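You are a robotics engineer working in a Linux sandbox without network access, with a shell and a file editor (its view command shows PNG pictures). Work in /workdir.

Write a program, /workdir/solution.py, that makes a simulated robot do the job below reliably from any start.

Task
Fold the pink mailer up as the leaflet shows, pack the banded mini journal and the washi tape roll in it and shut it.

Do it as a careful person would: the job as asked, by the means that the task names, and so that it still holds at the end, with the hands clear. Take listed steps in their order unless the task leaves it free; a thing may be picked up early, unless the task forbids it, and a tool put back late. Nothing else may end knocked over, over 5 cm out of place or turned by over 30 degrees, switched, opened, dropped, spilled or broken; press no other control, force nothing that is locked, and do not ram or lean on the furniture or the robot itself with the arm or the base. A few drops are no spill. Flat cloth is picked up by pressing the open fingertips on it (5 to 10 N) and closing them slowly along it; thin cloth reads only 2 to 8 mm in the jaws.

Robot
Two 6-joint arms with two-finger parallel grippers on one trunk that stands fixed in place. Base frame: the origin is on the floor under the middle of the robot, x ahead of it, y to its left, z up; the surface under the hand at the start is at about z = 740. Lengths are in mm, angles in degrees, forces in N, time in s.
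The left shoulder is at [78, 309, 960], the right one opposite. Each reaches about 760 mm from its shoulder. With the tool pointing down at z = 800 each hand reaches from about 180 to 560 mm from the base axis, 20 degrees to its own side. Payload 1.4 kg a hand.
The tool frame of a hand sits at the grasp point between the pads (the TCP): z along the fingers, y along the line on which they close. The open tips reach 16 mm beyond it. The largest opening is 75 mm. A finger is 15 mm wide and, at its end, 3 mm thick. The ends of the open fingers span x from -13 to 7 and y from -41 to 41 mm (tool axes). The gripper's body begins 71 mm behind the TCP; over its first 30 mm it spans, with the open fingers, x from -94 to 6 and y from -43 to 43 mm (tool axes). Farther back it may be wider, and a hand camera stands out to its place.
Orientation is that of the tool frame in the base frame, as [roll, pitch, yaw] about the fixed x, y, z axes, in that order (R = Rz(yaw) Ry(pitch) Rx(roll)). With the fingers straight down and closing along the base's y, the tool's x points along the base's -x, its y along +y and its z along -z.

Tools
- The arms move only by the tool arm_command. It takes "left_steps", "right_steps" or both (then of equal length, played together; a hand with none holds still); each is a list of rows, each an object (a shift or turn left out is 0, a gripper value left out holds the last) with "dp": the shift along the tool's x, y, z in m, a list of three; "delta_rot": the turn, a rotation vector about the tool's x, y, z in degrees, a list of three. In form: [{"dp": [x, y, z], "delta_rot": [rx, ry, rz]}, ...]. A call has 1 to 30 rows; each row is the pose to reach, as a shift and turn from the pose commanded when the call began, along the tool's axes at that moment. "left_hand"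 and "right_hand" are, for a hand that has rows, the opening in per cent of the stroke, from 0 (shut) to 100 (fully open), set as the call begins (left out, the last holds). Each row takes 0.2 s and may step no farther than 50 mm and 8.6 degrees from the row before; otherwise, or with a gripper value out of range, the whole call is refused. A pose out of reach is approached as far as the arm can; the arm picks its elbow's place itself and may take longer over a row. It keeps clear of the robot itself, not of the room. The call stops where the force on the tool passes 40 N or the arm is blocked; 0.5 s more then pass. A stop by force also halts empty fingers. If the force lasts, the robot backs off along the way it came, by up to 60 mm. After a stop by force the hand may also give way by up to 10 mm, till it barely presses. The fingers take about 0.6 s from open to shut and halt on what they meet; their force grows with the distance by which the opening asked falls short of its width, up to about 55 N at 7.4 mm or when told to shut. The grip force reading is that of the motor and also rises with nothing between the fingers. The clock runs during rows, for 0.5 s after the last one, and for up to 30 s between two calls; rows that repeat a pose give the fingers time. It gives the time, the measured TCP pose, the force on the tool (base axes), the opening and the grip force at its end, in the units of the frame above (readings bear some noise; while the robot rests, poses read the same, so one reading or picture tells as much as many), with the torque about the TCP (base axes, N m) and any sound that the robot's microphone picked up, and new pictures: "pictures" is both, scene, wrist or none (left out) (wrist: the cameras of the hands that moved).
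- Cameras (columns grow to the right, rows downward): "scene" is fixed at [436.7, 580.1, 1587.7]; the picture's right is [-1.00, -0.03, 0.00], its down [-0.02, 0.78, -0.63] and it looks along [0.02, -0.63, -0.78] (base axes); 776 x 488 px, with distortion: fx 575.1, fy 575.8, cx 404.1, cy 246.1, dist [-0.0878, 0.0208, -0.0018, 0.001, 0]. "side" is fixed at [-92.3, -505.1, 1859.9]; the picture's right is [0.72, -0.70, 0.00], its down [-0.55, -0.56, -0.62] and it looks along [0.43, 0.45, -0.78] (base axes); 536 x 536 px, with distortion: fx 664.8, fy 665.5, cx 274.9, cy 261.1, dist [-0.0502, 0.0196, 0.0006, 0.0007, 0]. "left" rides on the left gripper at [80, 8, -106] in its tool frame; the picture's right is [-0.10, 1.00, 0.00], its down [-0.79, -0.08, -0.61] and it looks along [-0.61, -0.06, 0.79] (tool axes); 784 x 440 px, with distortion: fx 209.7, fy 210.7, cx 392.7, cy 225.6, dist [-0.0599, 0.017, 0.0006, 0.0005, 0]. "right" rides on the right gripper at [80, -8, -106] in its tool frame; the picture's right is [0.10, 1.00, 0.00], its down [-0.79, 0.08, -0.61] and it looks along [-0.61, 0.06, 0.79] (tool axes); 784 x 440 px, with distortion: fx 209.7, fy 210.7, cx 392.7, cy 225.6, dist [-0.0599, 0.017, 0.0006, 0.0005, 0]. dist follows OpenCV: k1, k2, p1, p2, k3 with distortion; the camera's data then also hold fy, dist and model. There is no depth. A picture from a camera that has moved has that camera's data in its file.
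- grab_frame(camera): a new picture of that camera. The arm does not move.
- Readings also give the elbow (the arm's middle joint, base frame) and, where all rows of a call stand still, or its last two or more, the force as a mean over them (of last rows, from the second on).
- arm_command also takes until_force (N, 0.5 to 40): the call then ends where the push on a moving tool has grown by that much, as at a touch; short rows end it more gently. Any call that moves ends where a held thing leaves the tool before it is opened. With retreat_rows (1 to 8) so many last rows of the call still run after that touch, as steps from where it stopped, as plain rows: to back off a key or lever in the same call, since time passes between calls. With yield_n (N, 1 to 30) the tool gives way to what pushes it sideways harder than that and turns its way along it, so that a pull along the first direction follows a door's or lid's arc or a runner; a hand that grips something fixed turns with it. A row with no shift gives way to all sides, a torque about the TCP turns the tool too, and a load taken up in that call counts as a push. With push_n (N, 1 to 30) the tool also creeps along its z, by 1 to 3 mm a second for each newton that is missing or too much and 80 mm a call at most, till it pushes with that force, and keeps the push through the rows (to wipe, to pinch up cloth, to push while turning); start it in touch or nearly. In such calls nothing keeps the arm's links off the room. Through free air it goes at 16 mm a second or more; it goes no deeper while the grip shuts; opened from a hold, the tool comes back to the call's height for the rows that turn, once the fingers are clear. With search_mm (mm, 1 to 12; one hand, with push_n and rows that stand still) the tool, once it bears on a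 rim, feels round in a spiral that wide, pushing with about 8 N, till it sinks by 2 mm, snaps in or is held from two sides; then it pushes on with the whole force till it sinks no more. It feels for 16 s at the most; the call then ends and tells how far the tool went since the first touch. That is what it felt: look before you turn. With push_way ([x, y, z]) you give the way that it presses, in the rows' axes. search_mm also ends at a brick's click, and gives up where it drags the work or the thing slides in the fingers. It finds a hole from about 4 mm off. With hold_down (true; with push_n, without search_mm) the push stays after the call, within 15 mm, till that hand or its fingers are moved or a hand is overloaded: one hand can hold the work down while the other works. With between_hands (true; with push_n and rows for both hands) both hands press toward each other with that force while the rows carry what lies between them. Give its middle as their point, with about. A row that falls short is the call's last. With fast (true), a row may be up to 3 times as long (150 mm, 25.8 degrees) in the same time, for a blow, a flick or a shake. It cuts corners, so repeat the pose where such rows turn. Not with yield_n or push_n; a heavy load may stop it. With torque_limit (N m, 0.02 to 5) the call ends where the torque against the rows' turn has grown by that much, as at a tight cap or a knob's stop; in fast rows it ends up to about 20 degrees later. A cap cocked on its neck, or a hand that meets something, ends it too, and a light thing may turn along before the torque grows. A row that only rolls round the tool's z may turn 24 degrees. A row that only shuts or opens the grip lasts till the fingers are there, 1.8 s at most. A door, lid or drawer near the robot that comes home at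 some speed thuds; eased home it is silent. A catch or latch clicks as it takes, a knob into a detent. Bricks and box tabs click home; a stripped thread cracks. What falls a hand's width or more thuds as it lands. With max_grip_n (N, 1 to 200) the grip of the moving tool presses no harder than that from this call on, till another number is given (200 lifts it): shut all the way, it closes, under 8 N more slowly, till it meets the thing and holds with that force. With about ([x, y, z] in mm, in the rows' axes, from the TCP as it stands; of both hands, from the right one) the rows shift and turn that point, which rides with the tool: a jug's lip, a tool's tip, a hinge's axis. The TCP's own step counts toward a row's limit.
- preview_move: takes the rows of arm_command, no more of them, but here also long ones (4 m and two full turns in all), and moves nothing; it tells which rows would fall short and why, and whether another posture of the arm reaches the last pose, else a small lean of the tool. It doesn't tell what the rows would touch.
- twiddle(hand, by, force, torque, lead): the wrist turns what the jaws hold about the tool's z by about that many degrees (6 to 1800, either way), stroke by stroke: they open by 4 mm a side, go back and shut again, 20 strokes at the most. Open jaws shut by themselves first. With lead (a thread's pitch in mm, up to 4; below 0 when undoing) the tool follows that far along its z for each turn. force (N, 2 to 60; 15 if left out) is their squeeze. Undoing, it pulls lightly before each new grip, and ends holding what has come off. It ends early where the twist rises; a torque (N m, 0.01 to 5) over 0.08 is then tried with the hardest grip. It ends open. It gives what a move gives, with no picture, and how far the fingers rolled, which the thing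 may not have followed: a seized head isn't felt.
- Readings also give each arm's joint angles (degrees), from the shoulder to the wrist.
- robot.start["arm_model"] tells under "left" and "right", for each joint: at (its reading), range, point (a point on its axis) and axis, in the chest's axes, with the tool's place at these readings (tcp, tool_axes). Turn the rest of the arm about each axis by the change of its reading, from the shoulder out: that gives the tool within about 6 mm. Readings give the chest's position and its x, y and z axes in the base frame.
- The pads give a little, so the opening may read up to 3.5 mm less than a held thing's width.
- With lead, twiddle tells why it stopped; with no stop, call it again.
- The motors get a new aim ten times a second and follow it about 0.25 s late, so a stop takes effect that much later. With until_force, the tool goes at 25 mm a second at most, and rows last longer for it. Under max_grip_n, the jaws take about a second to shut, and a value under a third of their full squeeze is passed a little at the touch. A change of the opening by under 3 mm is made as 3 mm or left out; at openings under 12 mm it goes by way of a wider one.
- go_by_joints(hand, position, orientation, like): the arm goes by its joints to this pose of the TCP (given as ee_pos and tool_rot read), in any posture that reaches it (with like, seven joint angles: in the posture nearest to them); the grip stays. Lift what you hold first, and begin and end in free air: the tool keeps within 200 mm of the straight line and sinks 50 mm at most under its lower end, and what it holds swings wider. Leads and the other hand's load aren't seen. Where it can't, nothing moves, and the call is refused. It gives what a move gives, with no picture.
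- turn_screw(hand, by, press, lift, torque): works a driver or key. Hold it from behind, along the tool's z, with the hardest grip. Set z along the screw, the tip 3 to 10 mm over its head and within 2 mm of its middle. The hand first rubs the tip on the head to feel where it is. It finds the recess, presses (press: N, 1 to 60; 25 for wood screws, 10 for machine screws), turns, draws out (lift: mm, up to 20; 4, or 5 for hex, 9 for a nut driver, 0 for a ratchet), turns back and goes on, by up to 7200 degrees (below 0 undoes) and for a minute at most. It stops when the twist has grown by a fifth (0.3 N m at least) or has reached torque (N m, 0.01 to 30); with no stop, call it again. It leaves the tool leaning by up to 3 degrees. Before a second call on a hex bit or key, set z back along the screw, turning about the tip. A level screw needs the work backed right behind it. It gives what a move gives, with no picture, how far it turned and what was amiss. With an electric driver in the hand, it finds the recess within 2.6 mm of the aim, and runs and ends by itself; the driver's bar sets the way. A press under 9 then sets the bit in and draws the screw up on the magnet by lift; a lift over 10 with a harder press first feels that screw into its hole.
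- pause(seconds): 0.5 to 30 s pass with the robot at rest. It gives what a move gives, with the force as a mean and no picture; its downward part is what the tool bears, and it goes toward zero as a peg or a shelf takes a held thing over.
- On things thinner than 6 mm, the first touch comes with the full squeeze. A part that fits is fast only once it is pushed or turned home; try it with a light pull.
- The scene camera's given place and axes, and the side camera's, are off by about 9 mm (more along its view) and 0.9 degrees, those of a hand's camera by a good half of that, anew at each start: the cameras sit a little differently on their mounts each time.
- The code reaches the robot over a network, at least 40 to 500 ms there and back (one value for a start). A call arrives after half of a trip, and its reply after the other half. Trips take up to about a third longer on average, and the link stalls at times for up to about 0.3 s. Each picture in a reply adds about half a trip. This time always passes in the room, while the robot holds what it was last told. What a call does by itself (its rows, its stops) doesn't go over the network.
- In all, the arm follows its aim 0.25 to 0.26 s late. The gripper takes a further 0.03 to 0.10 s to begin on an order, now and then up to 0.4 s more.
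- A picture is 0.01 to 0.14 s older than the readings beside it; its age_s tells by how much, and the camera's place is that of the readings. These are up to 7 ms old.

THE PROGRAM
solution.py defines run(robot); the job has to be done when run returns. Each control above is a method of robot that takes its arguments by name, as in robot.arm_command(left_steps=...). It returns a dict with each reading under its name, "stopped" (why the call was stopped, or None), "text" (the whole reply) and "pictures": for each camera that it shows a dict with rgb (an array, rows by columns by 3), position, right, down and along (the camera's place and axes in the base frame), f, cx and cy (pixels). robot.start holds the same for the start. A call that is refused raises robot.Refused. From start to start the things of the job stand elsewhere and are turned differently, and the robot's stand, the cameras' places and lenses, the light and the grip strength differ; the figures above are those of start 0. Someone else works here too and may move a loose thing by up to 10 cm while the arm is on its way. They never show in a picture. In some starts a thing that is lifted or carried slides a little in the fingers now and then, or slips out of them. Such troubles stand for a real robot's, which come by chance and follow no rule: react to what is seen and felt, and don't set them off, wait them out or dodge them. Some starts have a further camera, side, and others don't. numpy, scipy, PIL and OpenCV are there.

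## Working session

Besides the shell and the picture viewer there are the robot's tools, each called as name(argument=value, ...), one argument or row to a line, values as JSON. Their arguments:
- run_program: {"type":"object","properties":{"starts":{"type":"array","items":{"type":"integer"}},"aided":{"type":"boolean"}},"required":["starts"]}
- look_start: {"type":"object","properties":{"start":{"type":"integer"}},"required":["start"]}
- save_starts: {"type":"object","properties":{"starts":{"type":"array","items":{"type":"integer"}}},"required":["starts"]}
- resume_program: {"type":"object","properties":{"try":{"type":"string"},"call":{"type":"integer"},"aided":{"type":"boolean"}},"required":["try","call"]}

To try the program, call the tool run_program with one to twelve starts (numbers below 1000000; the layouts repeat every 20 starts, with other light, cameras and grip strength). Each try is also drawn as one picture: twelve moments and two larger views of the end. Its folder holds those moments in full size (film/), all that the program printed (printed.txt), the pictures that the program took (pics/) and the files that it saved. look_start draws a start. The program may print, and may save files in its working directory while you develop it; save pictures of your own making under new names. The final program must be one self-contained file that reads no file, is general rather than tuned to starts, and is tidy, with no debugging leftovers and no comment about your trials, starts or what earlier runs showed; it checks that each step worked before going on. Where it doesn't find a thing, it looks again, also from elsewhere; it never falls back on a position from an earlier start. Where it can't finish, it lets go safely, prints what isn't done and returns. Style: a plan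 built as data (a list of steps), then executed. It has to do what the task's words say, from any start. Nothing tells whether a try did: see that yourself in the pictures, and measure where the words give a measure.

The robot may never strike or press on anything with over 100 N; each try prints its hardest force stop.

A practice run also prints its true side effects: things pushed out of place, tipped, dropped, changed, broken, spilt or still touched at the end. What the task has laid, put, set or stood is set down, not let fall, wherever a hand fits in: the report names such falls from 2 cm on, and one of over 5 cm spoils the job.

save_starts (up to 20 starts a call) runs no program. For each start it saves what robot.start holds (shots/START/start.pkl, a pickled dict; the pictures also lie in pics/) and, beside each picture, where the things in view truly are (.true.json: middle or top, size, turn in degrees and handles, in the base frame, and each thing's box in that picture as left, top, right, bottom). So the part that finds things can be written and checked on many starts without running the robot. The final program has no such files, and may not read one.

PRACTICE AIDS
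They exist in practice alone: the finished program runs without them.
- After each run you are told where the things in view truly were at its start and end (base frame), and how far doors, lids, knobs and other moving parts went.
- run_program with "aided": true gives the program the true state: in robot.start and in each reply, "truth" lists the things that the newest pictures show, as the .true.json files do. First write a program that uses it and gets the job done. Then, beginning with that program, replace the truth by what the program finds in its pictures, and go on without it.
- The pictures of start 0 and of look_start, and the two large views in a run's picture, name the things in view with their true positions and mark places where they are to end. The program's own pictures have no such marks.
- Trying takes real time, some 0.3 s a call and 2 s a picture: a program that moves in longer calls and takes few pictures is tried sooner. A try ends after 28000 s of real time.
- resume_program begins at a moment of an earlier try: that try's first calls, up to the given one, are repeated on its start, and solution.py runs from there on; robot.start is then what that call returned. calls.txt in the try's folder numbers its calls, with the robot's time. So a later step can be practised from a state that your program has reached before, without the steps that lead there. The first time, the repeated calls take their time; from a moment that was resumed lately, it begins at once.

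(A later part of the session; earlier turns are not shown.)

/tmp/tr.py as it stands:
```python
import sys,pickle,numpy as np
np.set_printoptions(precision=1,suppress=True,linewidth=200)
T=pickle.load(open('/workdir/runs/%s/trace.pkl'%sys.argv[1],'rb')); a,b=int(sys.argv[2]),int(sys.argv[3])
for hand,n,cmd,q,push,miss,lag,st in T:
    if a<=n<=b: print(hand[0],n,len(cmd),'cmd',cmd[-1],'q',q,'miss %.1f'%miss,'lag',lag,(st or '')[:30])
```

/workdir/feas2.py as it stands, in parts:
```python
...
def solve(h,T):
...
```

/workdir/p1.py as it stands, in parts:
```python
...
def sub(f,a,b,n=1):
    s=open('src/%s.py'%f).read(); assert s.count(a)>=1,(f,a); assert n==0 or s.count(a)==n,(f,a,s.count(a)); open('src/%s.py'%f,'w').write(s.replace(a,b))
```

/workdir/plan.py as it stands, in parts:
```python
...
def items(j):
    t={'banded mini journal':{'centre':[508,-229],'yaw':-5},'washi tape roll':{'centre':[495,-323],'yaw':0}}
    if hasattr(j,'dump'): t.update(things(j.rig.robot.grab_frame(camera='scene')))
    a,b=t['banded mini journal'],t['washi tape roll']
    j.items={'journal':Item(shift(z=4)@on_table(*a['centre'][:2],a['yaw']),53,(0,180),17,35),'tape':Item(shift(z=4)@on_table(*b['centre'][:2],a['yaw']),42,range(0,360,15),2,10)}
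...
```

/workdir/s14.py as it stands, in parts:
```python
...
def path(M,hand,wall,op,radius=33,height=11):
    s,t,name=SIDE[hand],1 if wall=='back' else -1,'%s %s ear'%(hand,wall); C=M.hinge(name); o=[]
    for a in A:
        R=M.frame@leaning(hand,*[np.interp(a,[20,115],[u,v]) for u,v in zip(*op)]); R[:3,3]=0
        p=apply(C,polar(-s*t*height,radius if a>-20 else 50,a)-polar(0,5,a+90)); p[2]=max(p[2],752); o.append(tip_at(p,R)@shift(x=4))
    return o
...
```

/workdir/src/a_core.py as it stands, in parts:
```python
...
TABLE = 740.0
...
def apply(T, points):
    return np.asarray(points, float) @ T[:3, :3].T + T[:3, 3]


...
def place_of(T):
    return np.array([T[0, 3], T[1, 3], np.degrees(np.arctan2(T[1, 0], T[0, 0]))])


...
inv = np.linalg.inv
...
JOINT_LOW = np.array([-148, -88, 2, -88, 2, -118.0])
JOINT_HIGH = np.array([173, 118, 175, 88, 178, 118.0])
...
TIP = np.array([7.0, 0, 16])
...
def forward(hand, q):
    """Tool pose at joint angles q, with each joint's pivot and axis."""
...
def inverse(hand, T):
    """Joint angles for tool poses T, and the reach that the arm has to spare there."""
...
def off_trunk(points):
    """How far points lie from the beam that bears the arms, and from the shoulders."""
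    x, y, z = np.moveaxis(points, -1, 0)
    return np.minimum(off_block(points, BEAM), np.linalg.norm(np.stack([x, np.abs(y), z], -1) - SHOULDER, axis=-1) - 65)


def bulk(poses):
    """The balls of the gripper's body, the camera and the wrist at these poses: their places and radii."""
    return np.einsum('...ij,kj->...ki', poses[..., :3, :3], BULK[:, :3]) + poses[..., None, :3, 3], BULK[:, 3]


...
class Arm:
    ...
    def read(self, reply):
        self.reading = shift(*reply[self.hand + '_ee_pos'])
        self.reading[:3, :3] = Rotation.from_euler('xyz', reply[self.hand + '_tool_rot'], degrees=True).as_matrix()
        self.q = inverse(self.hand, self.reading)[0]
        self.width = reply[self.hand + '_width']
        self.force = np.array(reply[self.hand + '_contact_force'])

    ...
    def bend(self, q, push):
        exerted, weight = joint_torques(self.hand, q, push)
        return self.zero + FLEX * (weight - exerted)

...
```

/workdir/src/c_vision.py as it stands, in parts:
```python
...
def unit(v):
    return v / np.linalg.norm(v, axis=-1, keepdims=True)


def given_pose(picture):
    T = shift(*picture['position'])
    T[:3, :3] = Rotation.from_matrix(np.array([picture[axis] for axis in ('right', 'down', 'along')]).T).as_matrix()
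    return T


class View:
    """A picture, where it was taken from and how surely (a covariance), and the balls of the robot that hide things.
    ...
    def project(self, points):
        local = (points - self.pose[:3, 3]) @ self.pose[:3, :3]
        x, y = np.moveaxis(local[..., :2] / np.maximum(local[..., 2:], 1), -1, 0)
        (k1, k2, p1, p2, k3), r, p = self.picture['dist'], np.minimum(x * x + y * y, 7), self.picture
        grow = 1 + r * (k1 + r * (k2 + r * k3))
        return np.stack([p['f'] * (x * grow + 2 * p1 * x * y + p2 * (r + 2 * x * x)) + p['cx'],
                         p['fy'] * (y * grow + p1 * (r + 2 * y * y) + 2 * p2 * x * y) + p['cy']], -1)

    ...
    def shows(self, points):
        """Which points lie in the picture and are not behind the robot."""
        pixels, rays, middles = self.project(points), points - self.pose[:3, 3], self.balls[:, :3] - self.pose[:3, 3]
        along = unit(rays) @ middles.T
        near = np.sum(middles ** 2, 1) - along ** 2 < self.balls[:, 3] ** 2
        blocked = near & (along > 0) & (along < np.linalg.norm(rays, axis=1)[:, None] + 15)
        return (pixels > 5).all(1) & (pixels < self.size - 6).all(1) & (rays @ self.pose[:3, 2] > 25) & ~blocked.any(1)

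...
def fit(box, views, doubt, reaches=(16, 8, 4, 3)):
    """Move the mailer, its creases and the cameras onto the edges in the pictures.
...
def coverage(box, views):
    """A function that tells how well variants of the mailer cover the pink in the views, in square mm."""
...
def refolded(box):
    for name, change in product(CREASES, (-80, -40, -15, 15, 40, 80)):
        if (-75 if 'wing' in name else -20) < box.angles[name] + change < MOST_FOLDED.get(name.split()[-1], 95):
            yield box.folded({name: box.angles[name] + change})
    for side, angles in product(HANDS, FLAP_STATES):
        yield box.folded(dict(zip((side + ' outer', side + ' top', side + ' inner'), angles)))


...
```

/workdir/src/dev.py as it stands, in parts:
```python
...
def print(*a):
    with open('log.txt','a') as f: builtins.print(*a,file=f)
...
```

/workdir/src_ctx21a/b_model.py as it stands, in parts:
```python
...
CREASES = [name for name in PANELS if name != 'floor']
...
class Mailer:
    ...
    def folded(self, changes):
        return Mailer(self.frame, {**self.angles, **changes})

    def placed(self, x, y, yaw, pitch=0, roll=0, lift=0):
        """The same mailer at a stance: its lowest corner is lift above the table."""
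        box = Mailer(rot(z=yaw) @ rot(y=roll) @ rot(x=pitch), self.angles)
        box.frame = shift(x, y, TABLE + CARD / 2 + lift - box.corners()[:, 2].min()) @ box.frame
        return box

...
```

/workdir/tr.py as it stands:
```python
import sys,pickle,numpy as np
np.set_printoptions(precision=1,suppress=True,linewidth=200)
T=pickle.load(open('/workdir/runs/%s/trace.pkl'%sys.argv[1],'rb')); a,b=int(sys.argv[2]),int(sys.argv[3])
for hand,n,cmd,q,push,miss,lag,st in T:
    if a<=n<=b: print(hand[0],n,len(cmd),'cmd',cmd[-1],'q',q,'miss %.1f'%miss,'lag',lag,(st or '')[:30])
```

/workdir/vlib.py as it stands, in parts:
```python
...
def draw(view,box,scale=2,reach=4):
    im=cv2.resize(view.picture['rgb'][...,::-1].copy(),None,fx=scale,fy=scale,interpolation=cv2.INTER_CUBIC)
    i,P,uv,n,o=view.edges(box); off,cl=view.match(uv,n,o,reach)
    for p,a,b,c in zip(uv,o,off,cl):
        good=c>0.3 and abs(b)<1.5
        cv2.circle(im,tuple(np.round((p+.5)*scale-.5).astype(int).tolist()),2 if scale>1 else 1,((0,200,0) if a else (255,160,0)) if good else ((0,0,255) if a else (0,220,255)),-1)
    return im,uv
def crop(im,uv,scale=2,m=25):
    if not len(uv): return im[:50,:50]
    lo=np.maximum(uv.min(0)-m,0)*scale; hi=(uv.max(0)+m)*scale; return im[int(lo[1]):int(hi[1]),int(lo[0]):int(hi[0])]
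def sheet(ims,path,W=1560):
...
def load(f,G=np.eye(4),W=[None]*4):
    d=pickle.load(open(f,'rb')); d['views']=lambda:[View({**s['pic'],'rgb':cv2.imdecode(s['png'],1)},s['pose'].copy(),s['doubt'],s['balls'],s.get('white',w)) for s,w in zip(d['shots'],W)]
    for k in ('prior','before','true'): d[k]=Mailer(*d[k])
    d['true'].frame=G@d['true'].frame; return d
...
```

```bash
cd /workdir; cat > /tmp/ed3.py <<'EOF'
import sys; sys.path.insert(0,'/workdir')
from p1 import sub
sub('a_core','''def digging(hand, T, way):
    """By how much friction presses a fingertip that slides along way into the table, for each newton of it."""
    T, pivots, axes = forward(hand, inverse(hand, T)[0])
    speeds = np.cross(axes, apply(T, TIP) - pivots)
''','''def tip_speeds(hand, q):
    """How each joint moves the fingertips."""
    T, pivots, axes = forward(hand, q)
    return np.cross(axes, apply(T, TIP) - pivots)


def digging(hand, T, way):
    """By how much friction presses a fingertip that slides along way into the table, for each newton of it."""
    speeds = tip_speeds(hand, inverse(hand, T)[0])
''')
sub('a_core','''        """What the joints read when the tool truly is at T."""
        q = inverse(self.hand, inv(self.foot) @ T)[0]
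        return q - self.bend(q, push)
''','''        """What the joints read when the tool truly is at T; at a limit of the wrist, the tool leans about the fingertips."""
        q = inverse(self.hand, inv(self.foot) @ T)[0]
        q = q - self.bend(q, push)
        excess = (q - np.clip(q, JOINT_LOW, JOINT_HIGH))[3:]
        if excess.any():
            speeds = tip_speeds(self.hand, q)
            q = q + np.r_[np.linalg.solve(speeds[:3].T, excess @ speeds[3:]), -excess]
        return q
''')
EOF
python3 /tmp/ed3.py; ls runs/140_start71/pics | head -30; cat mont.py | head -20; sed -n 56,148p src/c_vision.py
```

```text
000_left.json
000_left.png
000_right.json
000_right.png
000_scene.json
000_scene.png
000_side.json
000_side.png
001_scene.json
001_scene.png
002_side.json
002_side.png
003_left.json
003_left.png
004_right.json
004_right.png
012_right.json
012_right.png
015_right.json
015_right.png
020_right.json
020_right.png
024_right.json
024_right.png
027_right.json
027_right.png
031_right.json
031_right.png
036_right.json
036_right.png
import sys,cv2,numpy as np,glob
out=sys.argv[1]; cols=int(sys.argv[2]); W=int(sys.argv[3]); fs=sys.argv[4:]
ims=[]
for f in fs:
    crop=None
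    if '@' in f: f,c=f.split('@'); crop=list(map(int,c.split(',')))
    im=cv2.imread(f)
    if crop: im=im[crop[1]:crop[3],crop[0]:crop[2]]
    im=cv2.resize(im,(W,int(im.shape[0]*W/im.shape[1])),interpolation=cv2.INTER_AREA if W<im.shape[1] else cv2.INTER_CUBIC)
    cv2.putText(im,f.split('/')[-1][:-4],(4,14),0,0.5,(0,255,255),1); ims.append(im)
rows=[]
for i in range(0,len(ims),cols):
    g=ims[i:i+cols]; H=max(x.shape[0] for x in g)
    r=np.hstack([np.pad(x,((0,H-x.shape[0]),(0,0),(0,0))) for x in g]); rows.append(np.pad(r,((0,0),(0,cols*W-r.shape[1]),(0,0))))
cv2.imwrite(out,np.vstack(rows))
def given_pose(picture):
    T = shift(*picture['position'])
    T[:3, :3] = Rotation.from_matrix(np.array([picture[axis] for axis in ('right', 'down', 'along')]).T).as_matrix()
    return T


class View:
    """A picture, where it was taken from and how surely (a covariance), and the balls of the robot that hide things.
    Its tones are counted from white, those of the bare table, and pink that glare has washed out is restored."""

    def __init__(self, picture, pose, doubt, balls, white=None):
        self.picture, self.pose, self.doubt, self.balls = picture, pose, doubt, balls
        logs = cv2.GaussianBlur(np.log(picture['rgb'].astype(np.float32) + 8), (0, 0), 0.7)
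        self.tones, self.size = logs @ TONES, np.array(logs.shape[1::-1])
        self.white = self.table_tones() if white is None else white
        self.tones -= self.white
        glare = np.interp(cv2.erode(picture['rgb'][..., 1], np.ones((5, 5))), (170, 195, 210, 222, 235), (0, 0.3, 0.8, 1.6, 2.5))
        self.tones[..., PINK] += glare * np.maximum(self.tones[..., PINK] - 0.025, 0)

    def table_tones(self):
        table = np.mgrid[250:500:12, -350:450:12, TABLE:TABLE + 1].reshape(3, -1).T
        table = self.sample(self.project(table[self.shows(table)])[None])[0] if self.shows(table).sum() > 60 else self.tones[::8, ::8].reshape(-1, 3)
        table = table[table[:, BRIGHT] > np.percentile(table[:, BRIGHT], 80) - 0.5]
        return np.median(table[table[:, PINK] < np.percentile(table[:, PINK], 15) + 0.08], 0)

    def project(self, points):
        local = (points - self.pose[:3, 3]) @ self.pose[:3, :3]
        x, y = np.moveaxis(local[..., :2] / np.maximum(local[..., 2:], 1), -1, 0)
        (k1, k2, p1, p2, k3), r, p = self.picture['dist'], np.minimum(x * x + y * y, 7), self.picture
        grow = 1 + r * (k1 + r * (k2 + r * k3))
        return np.stack([p['f'] * (x * grow + 2 * p1 * x * y + p2 * (r + 2 * x * x)) + p['cx'],
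                         p['fy'] * (y * grow + p1 * (r + 2 * y * y) + 2 * p2 * x * y) + p['cy']], -1)

    def sample(self, pixels):
        return cv2.remap(self.tones, pixels.astype(np.float32), None, cv2.INTER_LINEAR, borderMode=cv2.BORDER_REPLICATE)

    def shows(self, points):
        """Which points lie in the picture and are not behind the robot."""
        pixels, rays, middles = self.project(points), points - self.pose[:3, 3], self.balls[:, :3] - self.pose[:3, 3]
        along = unit(rays) @ middles.T
        near = np.sum(middles ** 2, 1) - along ** 2 < self.balls[:, 3] ** 2
        blocked = near & (along > 0) & (along < np.linalg.norm(rays, axis=1)[:, None] + 15)
        return (pixels > 5).all(1) & (pixels < self.size - 6).all(1) & (rays @ self.pose[:3, 2] > 25) & ~blocked.any(1)

    def cast(self, frames, points):
        """How far before each point [panel, point] the line of sight meets a panel; -inf where it doesn't."""
        origin = np.einsum('kji,kj->ki', frames[:, :3, :3], self.pose[:3, 3] - frames[:, :3, 3])[:, None]
        rays = points - self.pose[:3, 3]
        local = rays @ frames[:, :3, :3]
        share = (FACE * np.sign(origin[..., 2]) - origin[..., 2]) / (local[..., 2] + 1e-9)
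        cell = np.clip(origin[..., :2] + local[..., :2] * share[..., None] + GRID + 0.5, 0, [200, 169]).astype(int)
        met = MASKS[np.arange(len(frames))[:, None], cell[..., 1], cell[..., 0]] & (share > 0)
        return np.where(met, (1 - share) * np.linalg.norm(rays, axis=1), -np.inf)

    def edges(self, box):
        """The edges that the mailer should show: rim samples, their places, pixels and normals, and which are its outline."""
        frames = frames_of(box)
        R, origin = frames[RIM_PANEL, :3, :3], frames[RIM_PANEL, :3, 3]
        side = np.sign(np.sum((self.pose[:3, 3] - origin) * R[..., 2], 1))
        bend = np.array([0] + [box.angles[name] for name in CREASES] + [0])[RIM_FOLD] * side
        local = RIM_POINT - RIM_OUT * FACE * np.tan(np.radians(np.clip(bend, 0, 130) / 2))[:, None]
        points = origin + np.einsum('nij,nj->ni', R, local) + R[..., 2] * (FACE * side)[:, None]
        sight = points - self.pose[:3, 3]
        facing = -side * np.sum(unit(sight) * R[..., 2], 1)
        index = np.flatnonzero((facing > 0.15) & ((RIM_FOLD < 0) | (np.abs(bend) > 25)))
        index = index[self.shows(points[index])]
        points, sight, R = points[index], sight[index], R[index]
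        out = np.einsum('nij,nj->ni', R, RIM_OUT[index])
        along = np.cross(out, R[..., 2])
        across = unit(np.cross(along, sight))
        across *= np.sign(np.sum(across * out, 1))[:, None] * np.linalg.norm(sight, axis=1)[:, None] / self.picture['f']
        inside, outside = (self.cast(frames, points + across * k) for k in (-2, 3))
        own = RIM_PANEL[index], np.arange(len(index))
        hidden = inside.max(0) > inside[own] + 0.5
        outside[own] = -np.inf
        behind = outside.argmax(0)
        backed = np.isfinite(outside.max(0))
        level = np.abs(np.sum(frames[behind, :3, 2] * R[..., 2], 1)) > 0.93
        covered = (outside.max(0) > 4) & (RIM_FOLD[index] < 0)
        keep = ~hidden & ~covered & ~(backed & level & (outside.max(0) > -12))
        pixels = self.project(points)
        normals = unit(self.project(points + along) - pixels) @ [[0, 1], [-1, 0]]
        normals *= np.sign(np.sum(normals * (self.project(points + across) - pixels), 1))[:, None]
        return index[keep], points[keep], pixels[keep], normals[keep], ~backed[keep]

    def match(self, pixels, normals, outline, reach):
        """Search across each edge for the picture's own: how far out it lies, and how clear it is."""
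        if not len(pixels):
            return np.zeros(0), np.zeros(0)
        steps = np.arange(-reach - 2.5, reach + 2.6, 0.5)
        across = pixels[:, None] + steps[:, None] * normals[:, None]
        aside = (normals @ [[0, 1.5], [-1.5, 0]])[:, None]
        tones = sum(self.sample(across + k * aside) for k in (-1, 0, 1)) / 3
```

```bash
cd /workdir; P=runs/140_start71/pics; python3 mont.py v/m.png 3 460 $P/000_scene.png $P/000_left.png $P/000_right.png $P/012_right.png $P/020_right.png $P/027_right.png
```

```text
(no output)
```

View /workdir/v/m.png

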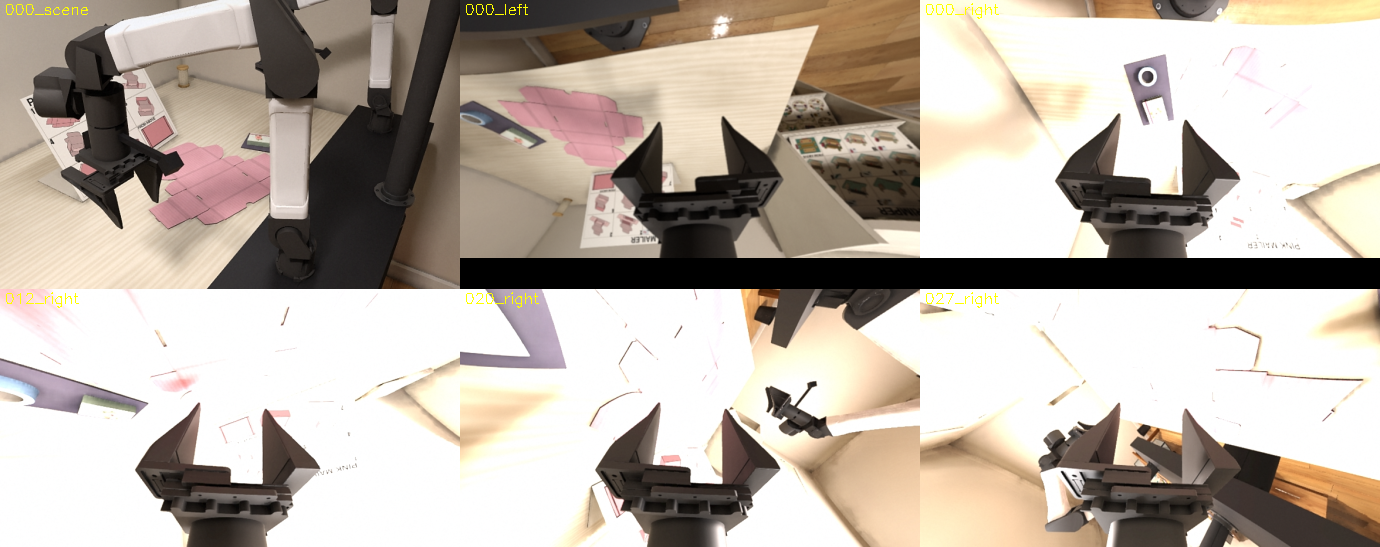

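save_starts(
  starts=[100,101,102,103,104,105,106,107,108,109,110,111,112,113,114,115,116,117,118,119],
)

```text
shots/100: start.pkl, pics/000_scene.true.json, pics/000_right.true.json, pics/000_left.true.json, pics/000_side.true.json
shots/101: start.pkl, pics/000_scene.true.json, pics/000_right.true.json, pics/000_left.true.json, pics/000_side.true.json
shots/102: start.pkl, pics/000_scene.true.json, pics/000_right.true.json, pics/000_left.true.json, pics/000_side.true.json
shots/103: start.pkl, pics/000_scene.true.json, pics/000_right.true.json, pics/000_left.true.json, pics/000_side.true.json
shots/104: start.pkl, pics/000_scene.true.json, pics/000_right.true.json, pics/000_left.true.json, pics/000_side.true.json
shots/105: start.pkl, pics/000_scene.true.json, pics/000_right.true.json, pics/000_left.true.json, pics/000_side.true.json
shots/106: start.pkl, pics/000_scene.true.json, pics/000_right.true.json, pics/000_left.true.json, pics/000_side.true.json
shots/107: start.pkl, pics/000_scene.true.json, pics/000_right.true.json, pics/000_left.true.json, pics/000_side.true.json
shots/108: start.pkl, pics/000_scene.true.json, pics/000_right.true.json, pics/000_left.true.json, pics/000_side.true.json
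shots/109: start.pkl, pics/000_scene.true.json, pics/000_right.true.json, pics/000_left.true.json, pics/000_side.true.json
shots/110: start.pkl, pics/000_scene.true.json, pics/000_right.true.json, pics/000_left.true.json, pics/000_side.true.json
shots/111: start.pkl, pics/000_scene.true.json, pics/000_right.true.json, pics/000_left.true.json, pics/000_side.true.json
shots/112: start.pkl, pics/000_scene.true.json, pics/000_right.true.json, pics/000_left.true.json, pics/000_side.true.json
shots/113: start.pkl, pics/000_scene.true.json, pics/000_right.true.json, pics/000_left.true.json, pics/000_side.true.json
shots/114: start.pkl, pics/000_scene.true.json, pics/000_right.true.json, pics/000_left.true.json, pics/000_side.true.json
shots/115: start.pkl, pics/000_scene.true.json, pics/000_right.true.json, pics/000_left.true.json, pics/000_side.true.json
shots/116: start.pkl, pics/000_scene.true.json, pics/000_right.true.json, pics/000_left.true.json, pics/000_side.true.json
shots/117: start.pkl, pics/000_scene.true.json, pics/000_right.true.json, pics/000_left.true.json, pics/000_side.true.json
shots/118: start.pkl, pics/000_scene.true.json, pics/000_right.true.json, pics/000_left.true.json, pics/000_side.true.json
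shots/119: start.pkl, pics/000_scene.true.json, pics/000_right.true.json, pics/000_left.true.json, pics/000_side.true.json
```

save_starts(
  starts=[120,121,122,123,124,125,126,127,128,129,130,131,132,133,134,135,136,137,138,139],
)

```text
shots/120: start.pkl, pics/000_scene.true.json, pics/000_right.true.json, pics/000_left.true.json, pics/000_side.true.json
shots/121: start.pkl, pics/000_scene.true.json, pics/000_right.true.json, pics/000_left.true.json, pics/000_side.true.json
shots/122: start.pkl, pics/000_scene.true.json, pics/000_right.true.json, pics/000_left.true.json, pics/000_side.true.json
shots/123: start.pkl, pics/000_scene.true.json, pics/000_right.true.json, pics/000_left.true.json, pics/000_side.true.json
shots/124: start.pkl, pics/000_scene.true.json, pics/000_right.true.json, pics/000_left.true.json, pics/000_side.true.json
shots/125: start.pkl, pics/000_scene.true.json, pics/000_right.true.json, pics/000_left.true.json, pics/000_side.true.json
shots/126: start.pkl, pics/000_scene.true.json, pics/000_right.true.json, pics/000_left.true.json, pics/000_side.true.json
shots/127: start.pkl, pics/000_scene.true.json, pics/000_right.true.json, pics/000_left.true.json, pics/000_side.true.json
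shots/128: start.pkl, pics/000_scene.true.json, pics/000_right.true.json, pics/000_left.true.json, pics/000_side.true.json
shots/129: start.pkl, pics/000_scene.true.json, pics/000_right.true.json, pics/000_left.true.json, pics/000_side.true.json
shots/130: start.pkl, pics/000_scene.true.json, pics/000_right.true.json, pics/000_left.true.json, pics/000_side.true.json
shots/131: start.pkl, pics/000_scene.true.json, pics/000_right.true.json, pics/000_left.true.json, pics/000_side.true.json
shots/132: start.pkl, pics/000_scene.true.json, pics/000_right.true.json, pics/000_left.true.json, pics/000_side.true.json
shots/133: start.pkl, pics/000_scene.true.json, pics/000_right.true.json, pics/000_left.true.json, pics/000_side.true.json
shots/134: start.pkl, pics/000_scene.true.json, pics/000_right.true.json, pics/000_left.true.json, pics/000_side.true.json
shots/135: start.pkl, pics/000_scene.true.json, pics/000_right.true.json, pics/000_left.true.json, pics/000_side.true.json
shots/136: start.pkl, pics/000_scene.true.json, pics/000_right.true.json, pics/000_left.true.json, pics/000_side.true.json
shots/137: start.pkl, pics/000_scene.true.json, pics/000_right.true.json, pics/000_left.true.json, pics/000_side.true.json
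shots/138: start.pkl, pics/000_scene.true.json, pics/000_right.true.json, pics/000_left.true.json, pics/000_side.true.json
shots/139: start.pkl, pics/000_scene.true.json, pics/000_right.true.json, pics/000_left.true.json, pics/000_side.true.json
```

save_starts(
  starts=[140,141,142,143,144,145,146,147,148,149,150,151,152,153,154,155,156,157,158,159],
)

```text
shots/140: start.pkl, pics/000_scene.true.json, pics/000_right.true.json, pics/000_left.true.json, pics/000_side.true.json
shots/141: start.pkl, pics/000_scene.true.json, pics/000_right.true.json, pics/000_left.true.json, pics/000_side.true.json
shots/142: start.pkl, pics/000_scene.true.json, pics/000_right.true.json, pics/000_left.true.json, pics/000_side.true.json
shots/143: start.pkl, pics/000_scene.true.json, pics/000_right.true.json, pics/000_left.true.json, pics/000_side.true.json
shots/144: start.pkl, pics/000_scene.true.json, pics/000_right.true.json, pics/000_left.true.json, pics/000_side.true.json
shots/145: start.pkl, pics/000_scene.true.json, pics/000_right.true.json, pics/000_left.true.json, pics/000_side.true.json
shots/146: start.pkl, pics/000_scene.true.json, pics/000_right.true.json, pics/000_left.true.json, pics/000_side.true.json
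shots/147: start.pkl, pics/000_scene.true.json, pics/000_right.true.json, pics/000_left.true.json, pics/000_side.true.json
shots/148: start.pkl, pics/000_scene.true.json, pics/000_right.true.json, pics/000_left.true.json, pics/000_side.true.json
shots/149: start.pkl, pics/000_scene.true.json, pics/000_right.true.json, pics/000_left.true.json, pics/000_side.true.json
shots/150: start.pkl, pics/000_scene.true.json, pics/000_right.true.json, pics/000_left.true.json, pics/000_side.true.json
shots/151: start.pkl, pics/000_scene.true.json, pics/000_right.true.json, pics/000_left.true.json, pics/000_side.true.json
shots/152: start.pkl, pics/000_scene.true.json, pics/000_right.true.json, pics/000_left.true.json, pics/000_side.true.json
shots/153: start.pkl, pics/000_scene.true.json, pics/000_right.true.json, pics/000_left.true.json, pics/000_side.true.json
shots/154: start.pkl, pics/000_scene.true.json, pics/000_right.true.json, pics/000_left.true.json, pics/000_side.true.json
shots/155: start.pkl, pics/000_scene.true.json, pics/000_right.true.json, pics/000_left.true.json, pics/000_side.true.json
shots/156: start.pkl, pics/000_scene.true.json, pics/000_right.true.json, pics/000_left.true.json, pics/000_side.true.json
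shots/157: start.pkl, pics/000_scene.true.json, pics/000_right.true.json, pics/000_left.true.json, pics/000_side.true.json
shots/158: start.pkl, pics/000_scene.true.json, pics/000_right.true.json, pics/000_left.true.json, pics/000_side.true.json
shots/159: start.pkl, pics/000_scene.true.json, pics/000_right.true.json, pics/000_left.true.json, pics/000_side.true.json
```

save_starts(
  starts=[160,161,162,163,164,165,166,167,168,169,170,171,172,173,174,175,176,177,178,179],
)

```text
shots/160: start.pkl, pics/000_scene.true.json, pics/000_right.true.json, pics/000_left.true.json, pics/000_side.true.json
shots/161: start.pkl, pics/000_scene.true.json, pics/000_right.true.json, pics/000_left.true.json, pics/000_side.true.json
shots/162: start.pkl, pics/000_scene.true.json, pics/000_right.true.json, pics/000_left.true.json, pics/000_side.true.json
shots/163: start.pkl, pics/000_scene.true.json, pics/000_right.true.json, pics/000_left.true.json, pics/000_side.true.json
shots/164: start.pkl, pics/000_scene.true.json, pics/000_right.true.json, pics/000_left.true.json, pics/000_side.true.json
shots/165: start.pkl, pics/000_scene.true.json, pics/000_right.true.json, pics/000_left.true.json, pics/000_side.true.json
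shots/166: start.pkl, pics/000_scene.true.json, pics/000_right.true.json, pics/000_left.true.json, pics/000_side.true.json
shots/167: start.pkl, pics/000_scene.true.json, pics/000_right.true.json, pics/000_left.true.json, pics/000_side.true.json
shots/168: start.pkl, pics/000_scene.true.json, pics/000_right.true.json, pics/000_left.true.json, pics/000_side.true.json
shots/169: start.pkl, pics/000_scene.true.json, pics/000_right.true.json, pics/000_left.true.json, pics/000_side.true.json
shots/170: start.pkl, pics/000_scene.true.json, pics/000_right.true.json, pics/000_left.true.json, pics/000_side.true.json
shots/171: start.pkl, pics/000_scene.true.json, pics/000_right.true.json, pics/000_left.true.json, pics/000_side.true.json
shots/172: start.pkl, pics/000_scene.true.json, pics/000_right.true.json, pics/000_left.true.json, pics/000_side.true.json
shots/173: start.pkl, pics/000_scene.true.json, pics/000_right.true.json, pics/000_left.true.json, pics/000_side.true.json
shots/174: start.pkl, pics/000_scene.true.json, pics/000_right.true.json, pics/000_left.true.json, pics/000_side.true.json
shots/175: start.pkl, pics/000_scene.true.json, pics/000_right.true.json, pics/000_left.true.json, pics/000_side.true.json
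shots/176: start.pkl, pics/000_scene.true.json, pics/000_right.true.json, pics/000_left.true.json, pics/000_side.true.json
shots/177: start.pkl, pics/000_scene.true.json, pics/000_right.true.json, pics/000_left.true.json, pics/000_side.true.json
shots/178: start.pkl, pics/000_scene.true.json, pics/000_right.true.json, pics/000_left.true.json, pics/000_side.true.json
shots/179: start.pkl, pics/000_scene.true.json, pics/000_right.true.json, pics/000_left.true.json, pics/000_side.true.json
```

save_starts(
  starts=[180,181,182,183,184,185,186,187,188,189,190,191,192,193,194,195,196,197,198,199],
)

```text
shots/180: start.pkl, pics/000_scene.true.json, pics/000_right.true.json, pics/000_left.true.json, pics/000_side.true.json
shots/181: start.pkl, pics/000_scene.true.json, pics/000_right.true.json, pics/000_left.true.json, pics/000_side.true.json
shots/182: start.pkl, pics/000_scene.true.json, pics/000_right.true.json, pics/000_left.true.json, pics/000_side.true.json
shots/183: start.pkl, pics/000_scene.true.json, pics/000_right.true.json, pics/000_left.true.json, pics/000_side.true.json
shots/184: start.pkl, pics/000_scene.true.json, pics/000_right.true.json, pics/000_left.true.json, pics/000_side.true.json
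shots/185: start.pkl, pics/000_scene.true.json, pics/000_right.true.json, pics/000_left.true.json, pics/000_side.true.json
shots/186: start.pkl, pics/000_scene.true.json, pics/000_right.true.json, pics/000_left.true.json, pics/000_side.true.json
shots/187: start.pkl, pics/000_scene.true.json, pics/000_right.true.json, pics/000_left.true.json, pics/000_side.true.json
shots/188: start.pkl, pics/000_scene.true.json, pics/000_right.true.json, pics/000_left.true.json, pics/000_side.true.json
shots/189: start.pkl, pics/000_scene.true.json, pics/000_right.true.json, pics/000_left.true.json, pics/000_side.true.json
shots/190: start.pkl, pics/000_scene.true.json, pics/000_right.true.json, pics/000_left.true.json, pics/000_side.true.json
shots/191: start.pkl, pics/000_scene.true.json, pics/000_right.true.json, pics/000_left.true.json, pics/000_side.true.json
shots/192: start.pkl, pics/000_scene.true.json, pics/000_right.true.json, pics/000_left.true.json, pics/000_side.true.json
shots/193: start.pkl, pics/000_scene.true.json, pics/000_right.true.json, pics/000_left.true.json, pics/000_side.true.json
shots/194: start.pkl, pics/000_scene.true.json, pics/000_right.true.json, pics/000_left.true.json, pics/000_side.true.json
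shots/195: start.pkl, pics/000_scene.true.json, pics/000_right.true.json, pics/000_left.true.json, pics/000_side.true.json
shots/196: start.pkl, pics/000_scene.true.json, pics/000_right.true.json, pics/000_left.true.json, pics/000_side.true.json
shots/197: start.pkl, pics/000_scene.true.json, pics/000_right.true.json, pics/000_left.true.json, pics/000_side.true.json
shots/198: start.pkl, pics/000_scene.true.json, pics/000_right.true.json, pics/000_left.true.json, pics/000_side.true.json
shots/199: start.pkl, pics/000_scene.true.json, pics/000_right.true.json, pics/000_left.true.json, pics/000_side.true.json
```

```bash
cd /workdir; cat > ex.py <<'EOF'
import pickle,glob,json,numpy as np,cv2,os
exec(open('ol.py').read().split('def state')[0])
L=pickle.load(open('layouts.pkl','rb'))
LAY=[(390,70,-108),(373,236,-127),(291,130,-55),(379,-17,-102),(291,92,-105),(305,217,-126),(235,214,-99),(325,184,-60),(328,178,-75),(312,171,-74),(364,108,-19),(382,48,-107),(401,212,-120),(341,152,-84),(407,151,-72),(297,228,-97),(428,204,-94),(381,169,-66),(335,160,-117),(260,226,-88)]
rows={}
dirs={int(d.split('/')[-1]):d for d in glob.glob('shots/*')}
for d in glob.glob('runs/1[2-4]?_start*'): 
    if os.path.exists(d+'/pics/000_right.png'): dirs.setdefault(int(d.split('start')[-1]),d)
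for n,d in sorted(dirs.items()):
    for cam in ('scene','side','left','right'):
        f=d+'/pics/000_%s'%cam
        if not os.path.exists(f+'.png'): continue
        p=json.load(open(f+'.json')); p['rgb']=cv2.imread(f+'.png')[...,::-1].copy()
        if 'dist' not in p: continue
        v=View(p,given_pose(p),None,np.array([[0,0,-999,1.]]))
        t=np.mgrid[250:500:12,-350:450:12,TABLE:TABLE+1].reshape(3,-1).T; t=t[v.shows(t)]
        if len(t)<30: continue
        px=v.project(t).astype(int); c=p['rgb'][px[:,1],px[:,0]]
        rows.setdefault(cam,[]).append((np.percentile(c[:,1],80),(c.min(1)>=248).mean(),n))
for cam,r in rows.items():
    r.sort(); g=np.array([x[0] for x in r]); print(cam,len(r),np.percentile(g,[0,2,10,50,90,98,100]),'dark',[(int(a),n) for a,b,n in r[:4]],'bright',[(int(a),round(float(b),2),n) for a,b,n in sorted(r,key=lambda x:(x[1],x[0]))[-9:]])
EOF
python3 ex.py
```

```text
scene 174 [ 88.  124.9 143.  166.5 192.  214.6 242. ] dark [(88, 35), (117, 115), (121, 55), (124, 53)] bright [(232, 0.0, 163), (158, 0.0, 121), (198, 0.0, 61), (221, 0.0, 186), (190, 0.02, 104), (165, 0.03, 37), (171, 0.03, 144), (242, 0.05, 125), (205, 0.1, 32)]
side 174 [112.  129.9 146.2 170.  200.7 220.5 255. ] dark [(112, 14), (124, 35), (129, 48), (129, 155)] bright [(168, 0.03, 70), (158, 0.03, 150), (203, 0.04, 163), (189, 0.05, 125), (161, 0.06, 10), (187, 0.07, 146), (213, 0.08, 120), (255, 0.08, 193), (226, 0.13, 119)]
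left 174 [123.4 129.  141.3 168.  202.5 230.9 255. ] dark [(123, 53), (124, 79), (125, 55), (129, 61)] bright [(222, 0.0, 0), (226, 0.0, 124), (235, 0.0, 197), (237, 0.0, 120), (240, 0.0, 163), (168, 0.0, 17), (158, 0.0, 157), (166, 0.0, 177), (255, 0.26, 63)]
right 174 [121.  138.5 149.  177.  214.  238.2 255. ] dark [(121, 156), (134, 185), (135, 113), (138, 132)] bright [(240, 0.0, 158), (253, 0.0, 58), (205, 0.0, 14), (224, 0.0, 7), (212, 0.0, 66), (229, 0.01, 110), (249, 0.01, 184), (235, 0.01, 32), (255, 0.86, 71)]
```

```bash
cd /workdir; grep -v agreed runs/140_start82/log.txt | sed -n '/MARK.*survey/,/MARK.*scoop1/p' | cut -c1-420 | head -24; python3 tr.py 140_start82 98 108; cat src/c3_push.py | head -40
```

```text
MARK 71 survey t=108 [295 129 -55   0   0  -1] 
  79 look 1 lw   
  worth -20 of 9 [295.2 129.3 -54.7]
  85 look 2 rbe   
  pushed left [-77. 226.   0.] 1 to [297.  128.5 -58.9]
  95 look 1 rbe   
  worth -20 of 10 [301.6 123.6 -62.5]
  101 look 2 lo   
106 STOP ('stopped in row 2 (left hand): the force on the tool passed its limit at 40 N (the readings are from after the stop); the commanded pose is now the measured one', [214.6, 125.4, 760.7], [-2.4, 1.6, 0.7], [35.4, 28.9, 0.0, 128.7, 33.4, 59.5, -55.8])
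  pushed left [137. -75.   0.] 8 to [302.6 247.3 -89.9]
  113 look 2 lid   
  worth -11 of 9 [291.4 256.1 -93.9]
  119 look 1 front   
  pushed left [-137.   75.    0.] 4 to [ 301.6  209.2 -107.3]
  129 look 1 lid   
  worth -7 of 9 [ 295.5  202.6 -105.5]
  135 look 2 flap   
  pushed left [-130.5  170.     0. ] 5 to [ 297.6  180.  -126.4]
  145 look 2 rbe   
  worth 3 of 10 [ 284.6  178.6 -120.9]
  151 look 2 li   
  pushed left [-180.   -51.3    0. ] 2 to [ 298.8  182.  -128.8]
  161 look 2 rfe   
  worth 7 of 10 [ 306.6  182.6 -128. ]
l 102 3 cmd [ 46.   52.5  79.9  47.6  58.5 -43.8] q [ 46.   52.2  79.5  48.3  58.8 -44.3] miss 3.6 lag [ 0.2 -0.   0.  -0.2 -0.1  0.3] 
l 103 1 cmd [ 45.9  52.7  80.2  47.3  58.4 -43.7] q [ 45.9  52.3  80.4  47.1  58.6 -43.8] miss 1.2 lag [ 0.1  0.2  0.3 -0.6 -0.3  0.4] 
l 104 6 cmd [ 45.8  55.3  80.6  45.5  60.  -44.4] q [ 46.   53.5  80.   46.8  58.9 -43.8] miss 2.7 lag [ 0.   0.4 -0.2  0.1 -0.2  0.2] 
l 105 27 cmd [ 35.9  30.7 128.7  31.2  62.7 -55.3] q [ 36.6  29.  126.6  23.9  58.8 -55.2] miss 34.9 lag [ 0.   0.4 -0.2  0.1 -0.2  0.2] 
l 106 2 cmd [ 35.6  30.6 129.4  35.1  62.4 -55.2] q [ 35.4  28.9 128.7  33.3  59.6 -55.7] miss 21.9 lag [-0.3  0.6  0.6  3.3  0.2  0.1] stopped in row 2 (left hand): 


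# ---------------------------------------------------------------- pushing the flat mailer about

EDGES = [(210, 27, 0), (210, -27, 0), (180, -47.3, -90), (180, 47.3, 90), (133, 75, 0), (133, -75, 0), (60, -109, -90),
         (126.5, 170, 0), (102, 193.5, 71), (73, 226, 0), (40, 261, 90)]
BALANCE, GYRATION = np.array([0, 52, 0]), 128
STRIDE, CELL = 20, 10
OUTLINE = np.array([apply(frames_of(Mailer(np.eye(4)))[k], p) for k, p in zip(RIM_PANEL[RIM_FOLD < 0][::3], RIM_POINT[RIM_FOLD < 0][::3])])


def push_table():
    """For each way of pushing an edge: where the fingertip bears, its way, and the motions of the mailer, stride by stride."""
    rows = []
    for (x, y, facing), s, slant in product(EDGES, (-1, 1), (-18, 0, 18)):
        out = np.array([s * cos(facing), sin(facing), 0])
        point, way = (s * x, y, 0) + 4 * out, apply(rot(z=slant), -out)
        turn = np.cross(point - BALANCE, way) / GYRATION ** 2
        speed = way + np.cross(turn, point - BALANCE)
        twist = np.zeros((4, 4))
        twist[0, 1], twist[1, 0], twist[:3, 3] = -turn[2], turn[2], way - np.cross(turn, BALANCE)
        rows.append((point, unit(speed), [expm(twist * k * STRIDE / np.linalg.norm(speed)) for k in range(11)]))
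    return [np.array(column) for column in zip(*rows)]


PUSH_POINT, PUSH_WAY, PUSH_MOTION = push_table()
PUSH_TURNS = [(hand, rot(z=-90) @ leaning(hand, heading, lean, spin))
              for hand, heading, lean, spin in product(HANDS, (0, 45, 90, 135, 180), (12, 30), (-90, -45, 0, 45))]


class Pusher:
    """Plans pushes that bring the flat mailer to a place of enough merit without its touching anything."""

    def __init__(self, views, room, merit):
        self.room, self.merit = room, merit
        grid = np.mgrid[100:700:CELL, -300:650:CELL, TABLE:TABLE + 1][..., 0].transpose(1, 2, 0).astype(float)
        self.corner = grid[0, 0, :2]
        free = cv2.erode(np.uint8((evidence(views, table_top, grid) > 0) & (room(grid) > 15)), np.ones((3, 3)))
        self.ease = []
        for hand, turn in PUSH_TURNS:
```

```bash
cd /workdir; python3 - <<'EOF'
exec(open('ol.py').read().split('def state')[0])
T=pickle.load(open('runs/140_start82/trace.pkl','rb'))
for hand,n,cmd,q,push,miss,lag,st in T:
    if n in (104,105,106):
        for c in (cmd[::4] if n==105 else [])+[cmd[-1],q]:
            P=forward(hand,c)[0]; pts,r=bulk(P); print(n,apply(P,TIP),'z',P[:3,2],'x',P[:3,0],'trunk %.0f'%(off_trunk(pts)-r).min())
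        print('push',push, 'dig',digging(hand,P,unit(np.r_[push[:2]+1e-6,0])))
EOF
ls runs/140_start82/pics | grep -E '^0(2[0-9]|3[0-9])' | grep png | tr '\n' ' '; grep -E '^(10[0-9]|11[0-3]) ' runs/140_start82/calls.txt | cut -c1-100 | tr '\n' ';'
```

```text
104 [301.5 -34.9 727.7] z [-0.4 -0.3 -0.9] x [-0.1  0.9 -0.3] trunk 126
104 [300.8 -41.5 743.4] z [-0.4 -0.4 -0.9] x [-0.1  0.9 -0.4] trunk 125
push [  0.    0.   -4.   -3.5 -24.5   0. ] dig -0.40676850844039947
105 [292.5 -25.2 727.1] z [-0.4 -0.3 -0.9] x [-0.1  0.9 -0.3] trunk 119
105 [266.6   4.9 727.6] z [-0.4 -0.3 -0.9] x [-0.1  1.  -0.2] trunk 98
105 [252.   26.8 728.8] z [-0.4 -0.3 -0.9] x [-0.1  1.  -0.2] trunk 83
105 [239.5  49.7 729.9] z [-0.4 -0.3 -0.9] x [-0.1  1.  -0.3] trunk 70
105 [229.  73. 731.] z [-0.4 -0.3 -0.9] x [-0.1  1.  -0.3] trunk 59
105 [220.4  96.7 732. ] z [-0.4 -0.3 -0.9] x [-0.1  1.  -0.3] trunk 49
105 [214.4 120.7 732.8] z [-0.4 -0.3 -0.9] x [-0.1  1.  -0.3] trunk 43
105 [212.2 132.7 733.1] z [-0.4 -0.3 -0.9] x [-0.1  1.  -0.3] trunk 40
105 [247.7  87.8 740.9] z [-0.3 -0.4 -0.9] x [-0.   0.9 -0.4] trunk 63
push [ -0.7   2.9  -4.   44.3 -13.8 -17.4] dig -0.8337136599101805
106 [195.2 145.1 739. ] z [-0.5 -0.2 -0.9] x [-0.1  1.  -0.2] trunk 30
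106 [207.1 126.9 745. ] z [-0.4 -0.3 -0.8] x [-0.1  0.9 -0.3] trunk 38
push [ -0.7   2.9  -2.   46.1  -1.5 -17.4] dig -0.0007207653251419986
023_right.png 027_right.png 030_right.png 034_right.png 038_right.png 100 161.6 s grab_frame;101 161.9 s grab_frame;102 163.5 s arm_command;103 164.4 s arm_command;104 166.3 s arm_command;105 172.4 s arm_command;106 173.8 s arm_command;107 174.7 s go_by_joints;108 175.6 s go_by_joints;109 177.3 s arm_command;110 177.4 s grab_frame;111 177.7 s grab_frame;112 178.0 s grab_frame;113 178.3 s grab_frame;
```

```bash
cd /workdir; cat vlib.py | head -40; cat g2.py | head -30; grep -v agreed runs/140_start66/log.txt | sed -n '/MARK.*survey/,/MARK.*scoop1/p' | cut -c1-120 | head -12
```

```text
import pickle,json,glob,time,sys
for _f in ('a_core','b_model','c_vision','c2_eyes'): exec(open('/workdir/src/%s.py'%_f).read())
np.set_printoptions(precision=2, suppress=True, linewidth=200)
def draw(view,box,scale=2,reach=4):
    im=cv2.resize(view.picture['rgb'][...,::-1].copy(),None,fx=scale,fy=scale,interpolation=cv2.INTER_CUBIC)
    i,P,uv,n,o=view.edges(box); off,cl=view.match(uv,n,o,reach)
    for p,a,b,c in zip(uv,o,off,cl):
        good=c>0.3 and abs(b)<1.5
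        cv2.circle(im,tuple(np.round((p+.5)*scale-.5).astype(int).tolist()),2 if scale>1 else 1,((0,200,0) if a else (255,160,0)) if good else ((0,0,255) if a else (0,220,255)),-1)
    return im,uv
def crop(im,uv,scale=2,m=25):
    if not len(uv): return im[:50,:50]
    lo=np.maximum(uv.min(0)-m,0)*scale; hi=(uv.max(0)+m)*scale; return im[int(lo[1]):int(hi[1]),int(lo[0]):int(hi[0])]
def sheet(ims,path,W=1560):
    rows=[[]]
    for im in ims:
        if sum(i.shape[1] for i in rows[-1])+im.shape[1]>W and rows[-1]: rows.append([])
        rows[-1].append(im)
    out=[]
    for r in rows:
        H=max(i.shape[0] for i in r); x=np.hstack([np.pad(i,((0,H-i.shape[0]),(0,4),(0,0))) for i in r])[:,:W]; out.append(np.pad(x,((0,4),(0,W-x.shape[1]),(0,0))))
    cv2.imwrite(path,np.vstack(out))
def load(f,G=np.eye(4),W=[None]*4):
    d=pickle.load(open(f,'rb')); d['views']=lambda:[View({**s['pic'],'rgb':cv2.imdecode(s['png'],1)},s['pose'].copy(),s['doubt'],s['balls'],s.get('white',w)) for s,w in zip(d['shots'],W)]
    for k in ('prior','before','true'): d[k]=Mailer(*d[k])
    d['true'].frame=G@d['true'].frame; return d
def short(n): return ''.join(w[0] for w in n.split()) if ' ' in n else n
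def looks(run):
    fs=sorted(glob.glob('/workdir/runs/%s/look_*.pkl'%run)); G=np.eye(4)
    if run.startswith('116') or run.startswith('115'):
        d=load(fs[0]); G=d['prior'].frame@inv(on_table(*place_of(d['true'].frame)))
    W=np.median([[v.white for v in load(f)['views']()] for f in fs[:3]],0)
    return [(f,G,W) for f in fs]
def err(d,box):
    e={k:np.linalg.norm(d['true'].corners_of(k)-box.corners_of(k),axis=1).max() for k in d['known']+['floor']}; k=max(e,key=e.get); return e[k],k
def adiff(d,box,least=4): return ' '.join('%s=%.0f(%.0f)'%(short(n),d['true'].angles[n],box.angles[n]) for n in d['known'] if abs(d['true'].angles[n]-box.angles[n])>least)
from vlib import *
def gain(run,n):
    d=load('runs/%s/look_%04d.pkl'%(run,n)); V=d['views'](); b=d['true']; b=fit(b.placed(*place_of(b.frame)),V,np.r_[3,3,2,.7,.7,1,[3]*16],(8,4,3))[0]
    cov=coverage(b,V); c0=cov(b); r=sorted([(cov(o)-c0,[(k,round(o.angles[k])) for k in CREASES if o.angles[k]!=b.angles[k]]) for o in refolded(b)],key=lambda x:-x[0])
    per=[[round(coverage(b,[v])(o)-coverage(b,[v])(b)) for v in V] for o in [b.folded(dict(r[0][1]))]]
    print(run,n,len(V),[(round(g),k) for g,k in r[:2]],per)
for a in (('137_start52',504),('137_start55',237),('137_start53',314),('137_start69',581)): gain(*a)
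MARK 72 survey t=116 [233 212 -98   0   0  -1] 
  80 look 1 ri   
  worth -16 of 12 [232.9 212.2 -98.3]
  86 look 75 front front=0(80)  
  pushed left [-180.   -51.3    0. ] 5 to [ 268.   220.6 -118. ]
  95 look 2 li   
  worth -4 of 12 [ 272.6  213.7 -118. ]
  101 look 1 rfe   
  pushed left [ -60. -113.    0.] 4 to [ 328.2  156.6 -119.8]
  111 look 1 rfe   
  worth 12 of 12 [ 337.8  157.3 -118.4]
  117 look 2 lid   
```

```bash
cd /workdir; cat > g3.py <<'EOF'
from vlib import *
def gain(run,n):
    d=load('runs/%s/look_%04d.pkl'%(run,n)); V=d['views'](); b=d['true']; b=fit(b.placed(*place_of(b.frame)),V,np.r_[3,3,2,.7,.7,1,[3]*16],(8,4,3))[0]
    cov=coverage(b,V); c0=cov(b); r=sorted([(cov(o)-c0,[(k,round(o.angles[k])) for k in CREASES if o.angles[k]!=b.angles[k]]) for o in refolded(b)],key=lambda x:-x[0])
    per=[[round(coverage(b,[v])(o)-coverage(b,[v])(b)) for v in V] for o in [b.folded(dict(r[0][1]))]]
    print(run,n,len(V),[(round(g),k) for g,k in r[:2]],per); return V,b,b.folded(dict(r[0][1]))
if __name__=='__main__':
    V,b,o=gain(sys.argv[1],int(sys.argv[2])); ims=[]
    for v in V:
        im,uv=draw(v,b,1); m=cv2.resize(v.votes,im.shape[1::-1])==0; im[m]=im[m]//2+[60,0,0]; ims.append(crop(im,uv,1,60))
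    sheet(ims,'v/m.png',1400)
EOF
python3 g3.py 140_start66 86
```

```text
140_start66 86 4 [(2250, [('front', 80)]), (1758, [('front', 40)])] [[25, -199, 2323, 0]]
```

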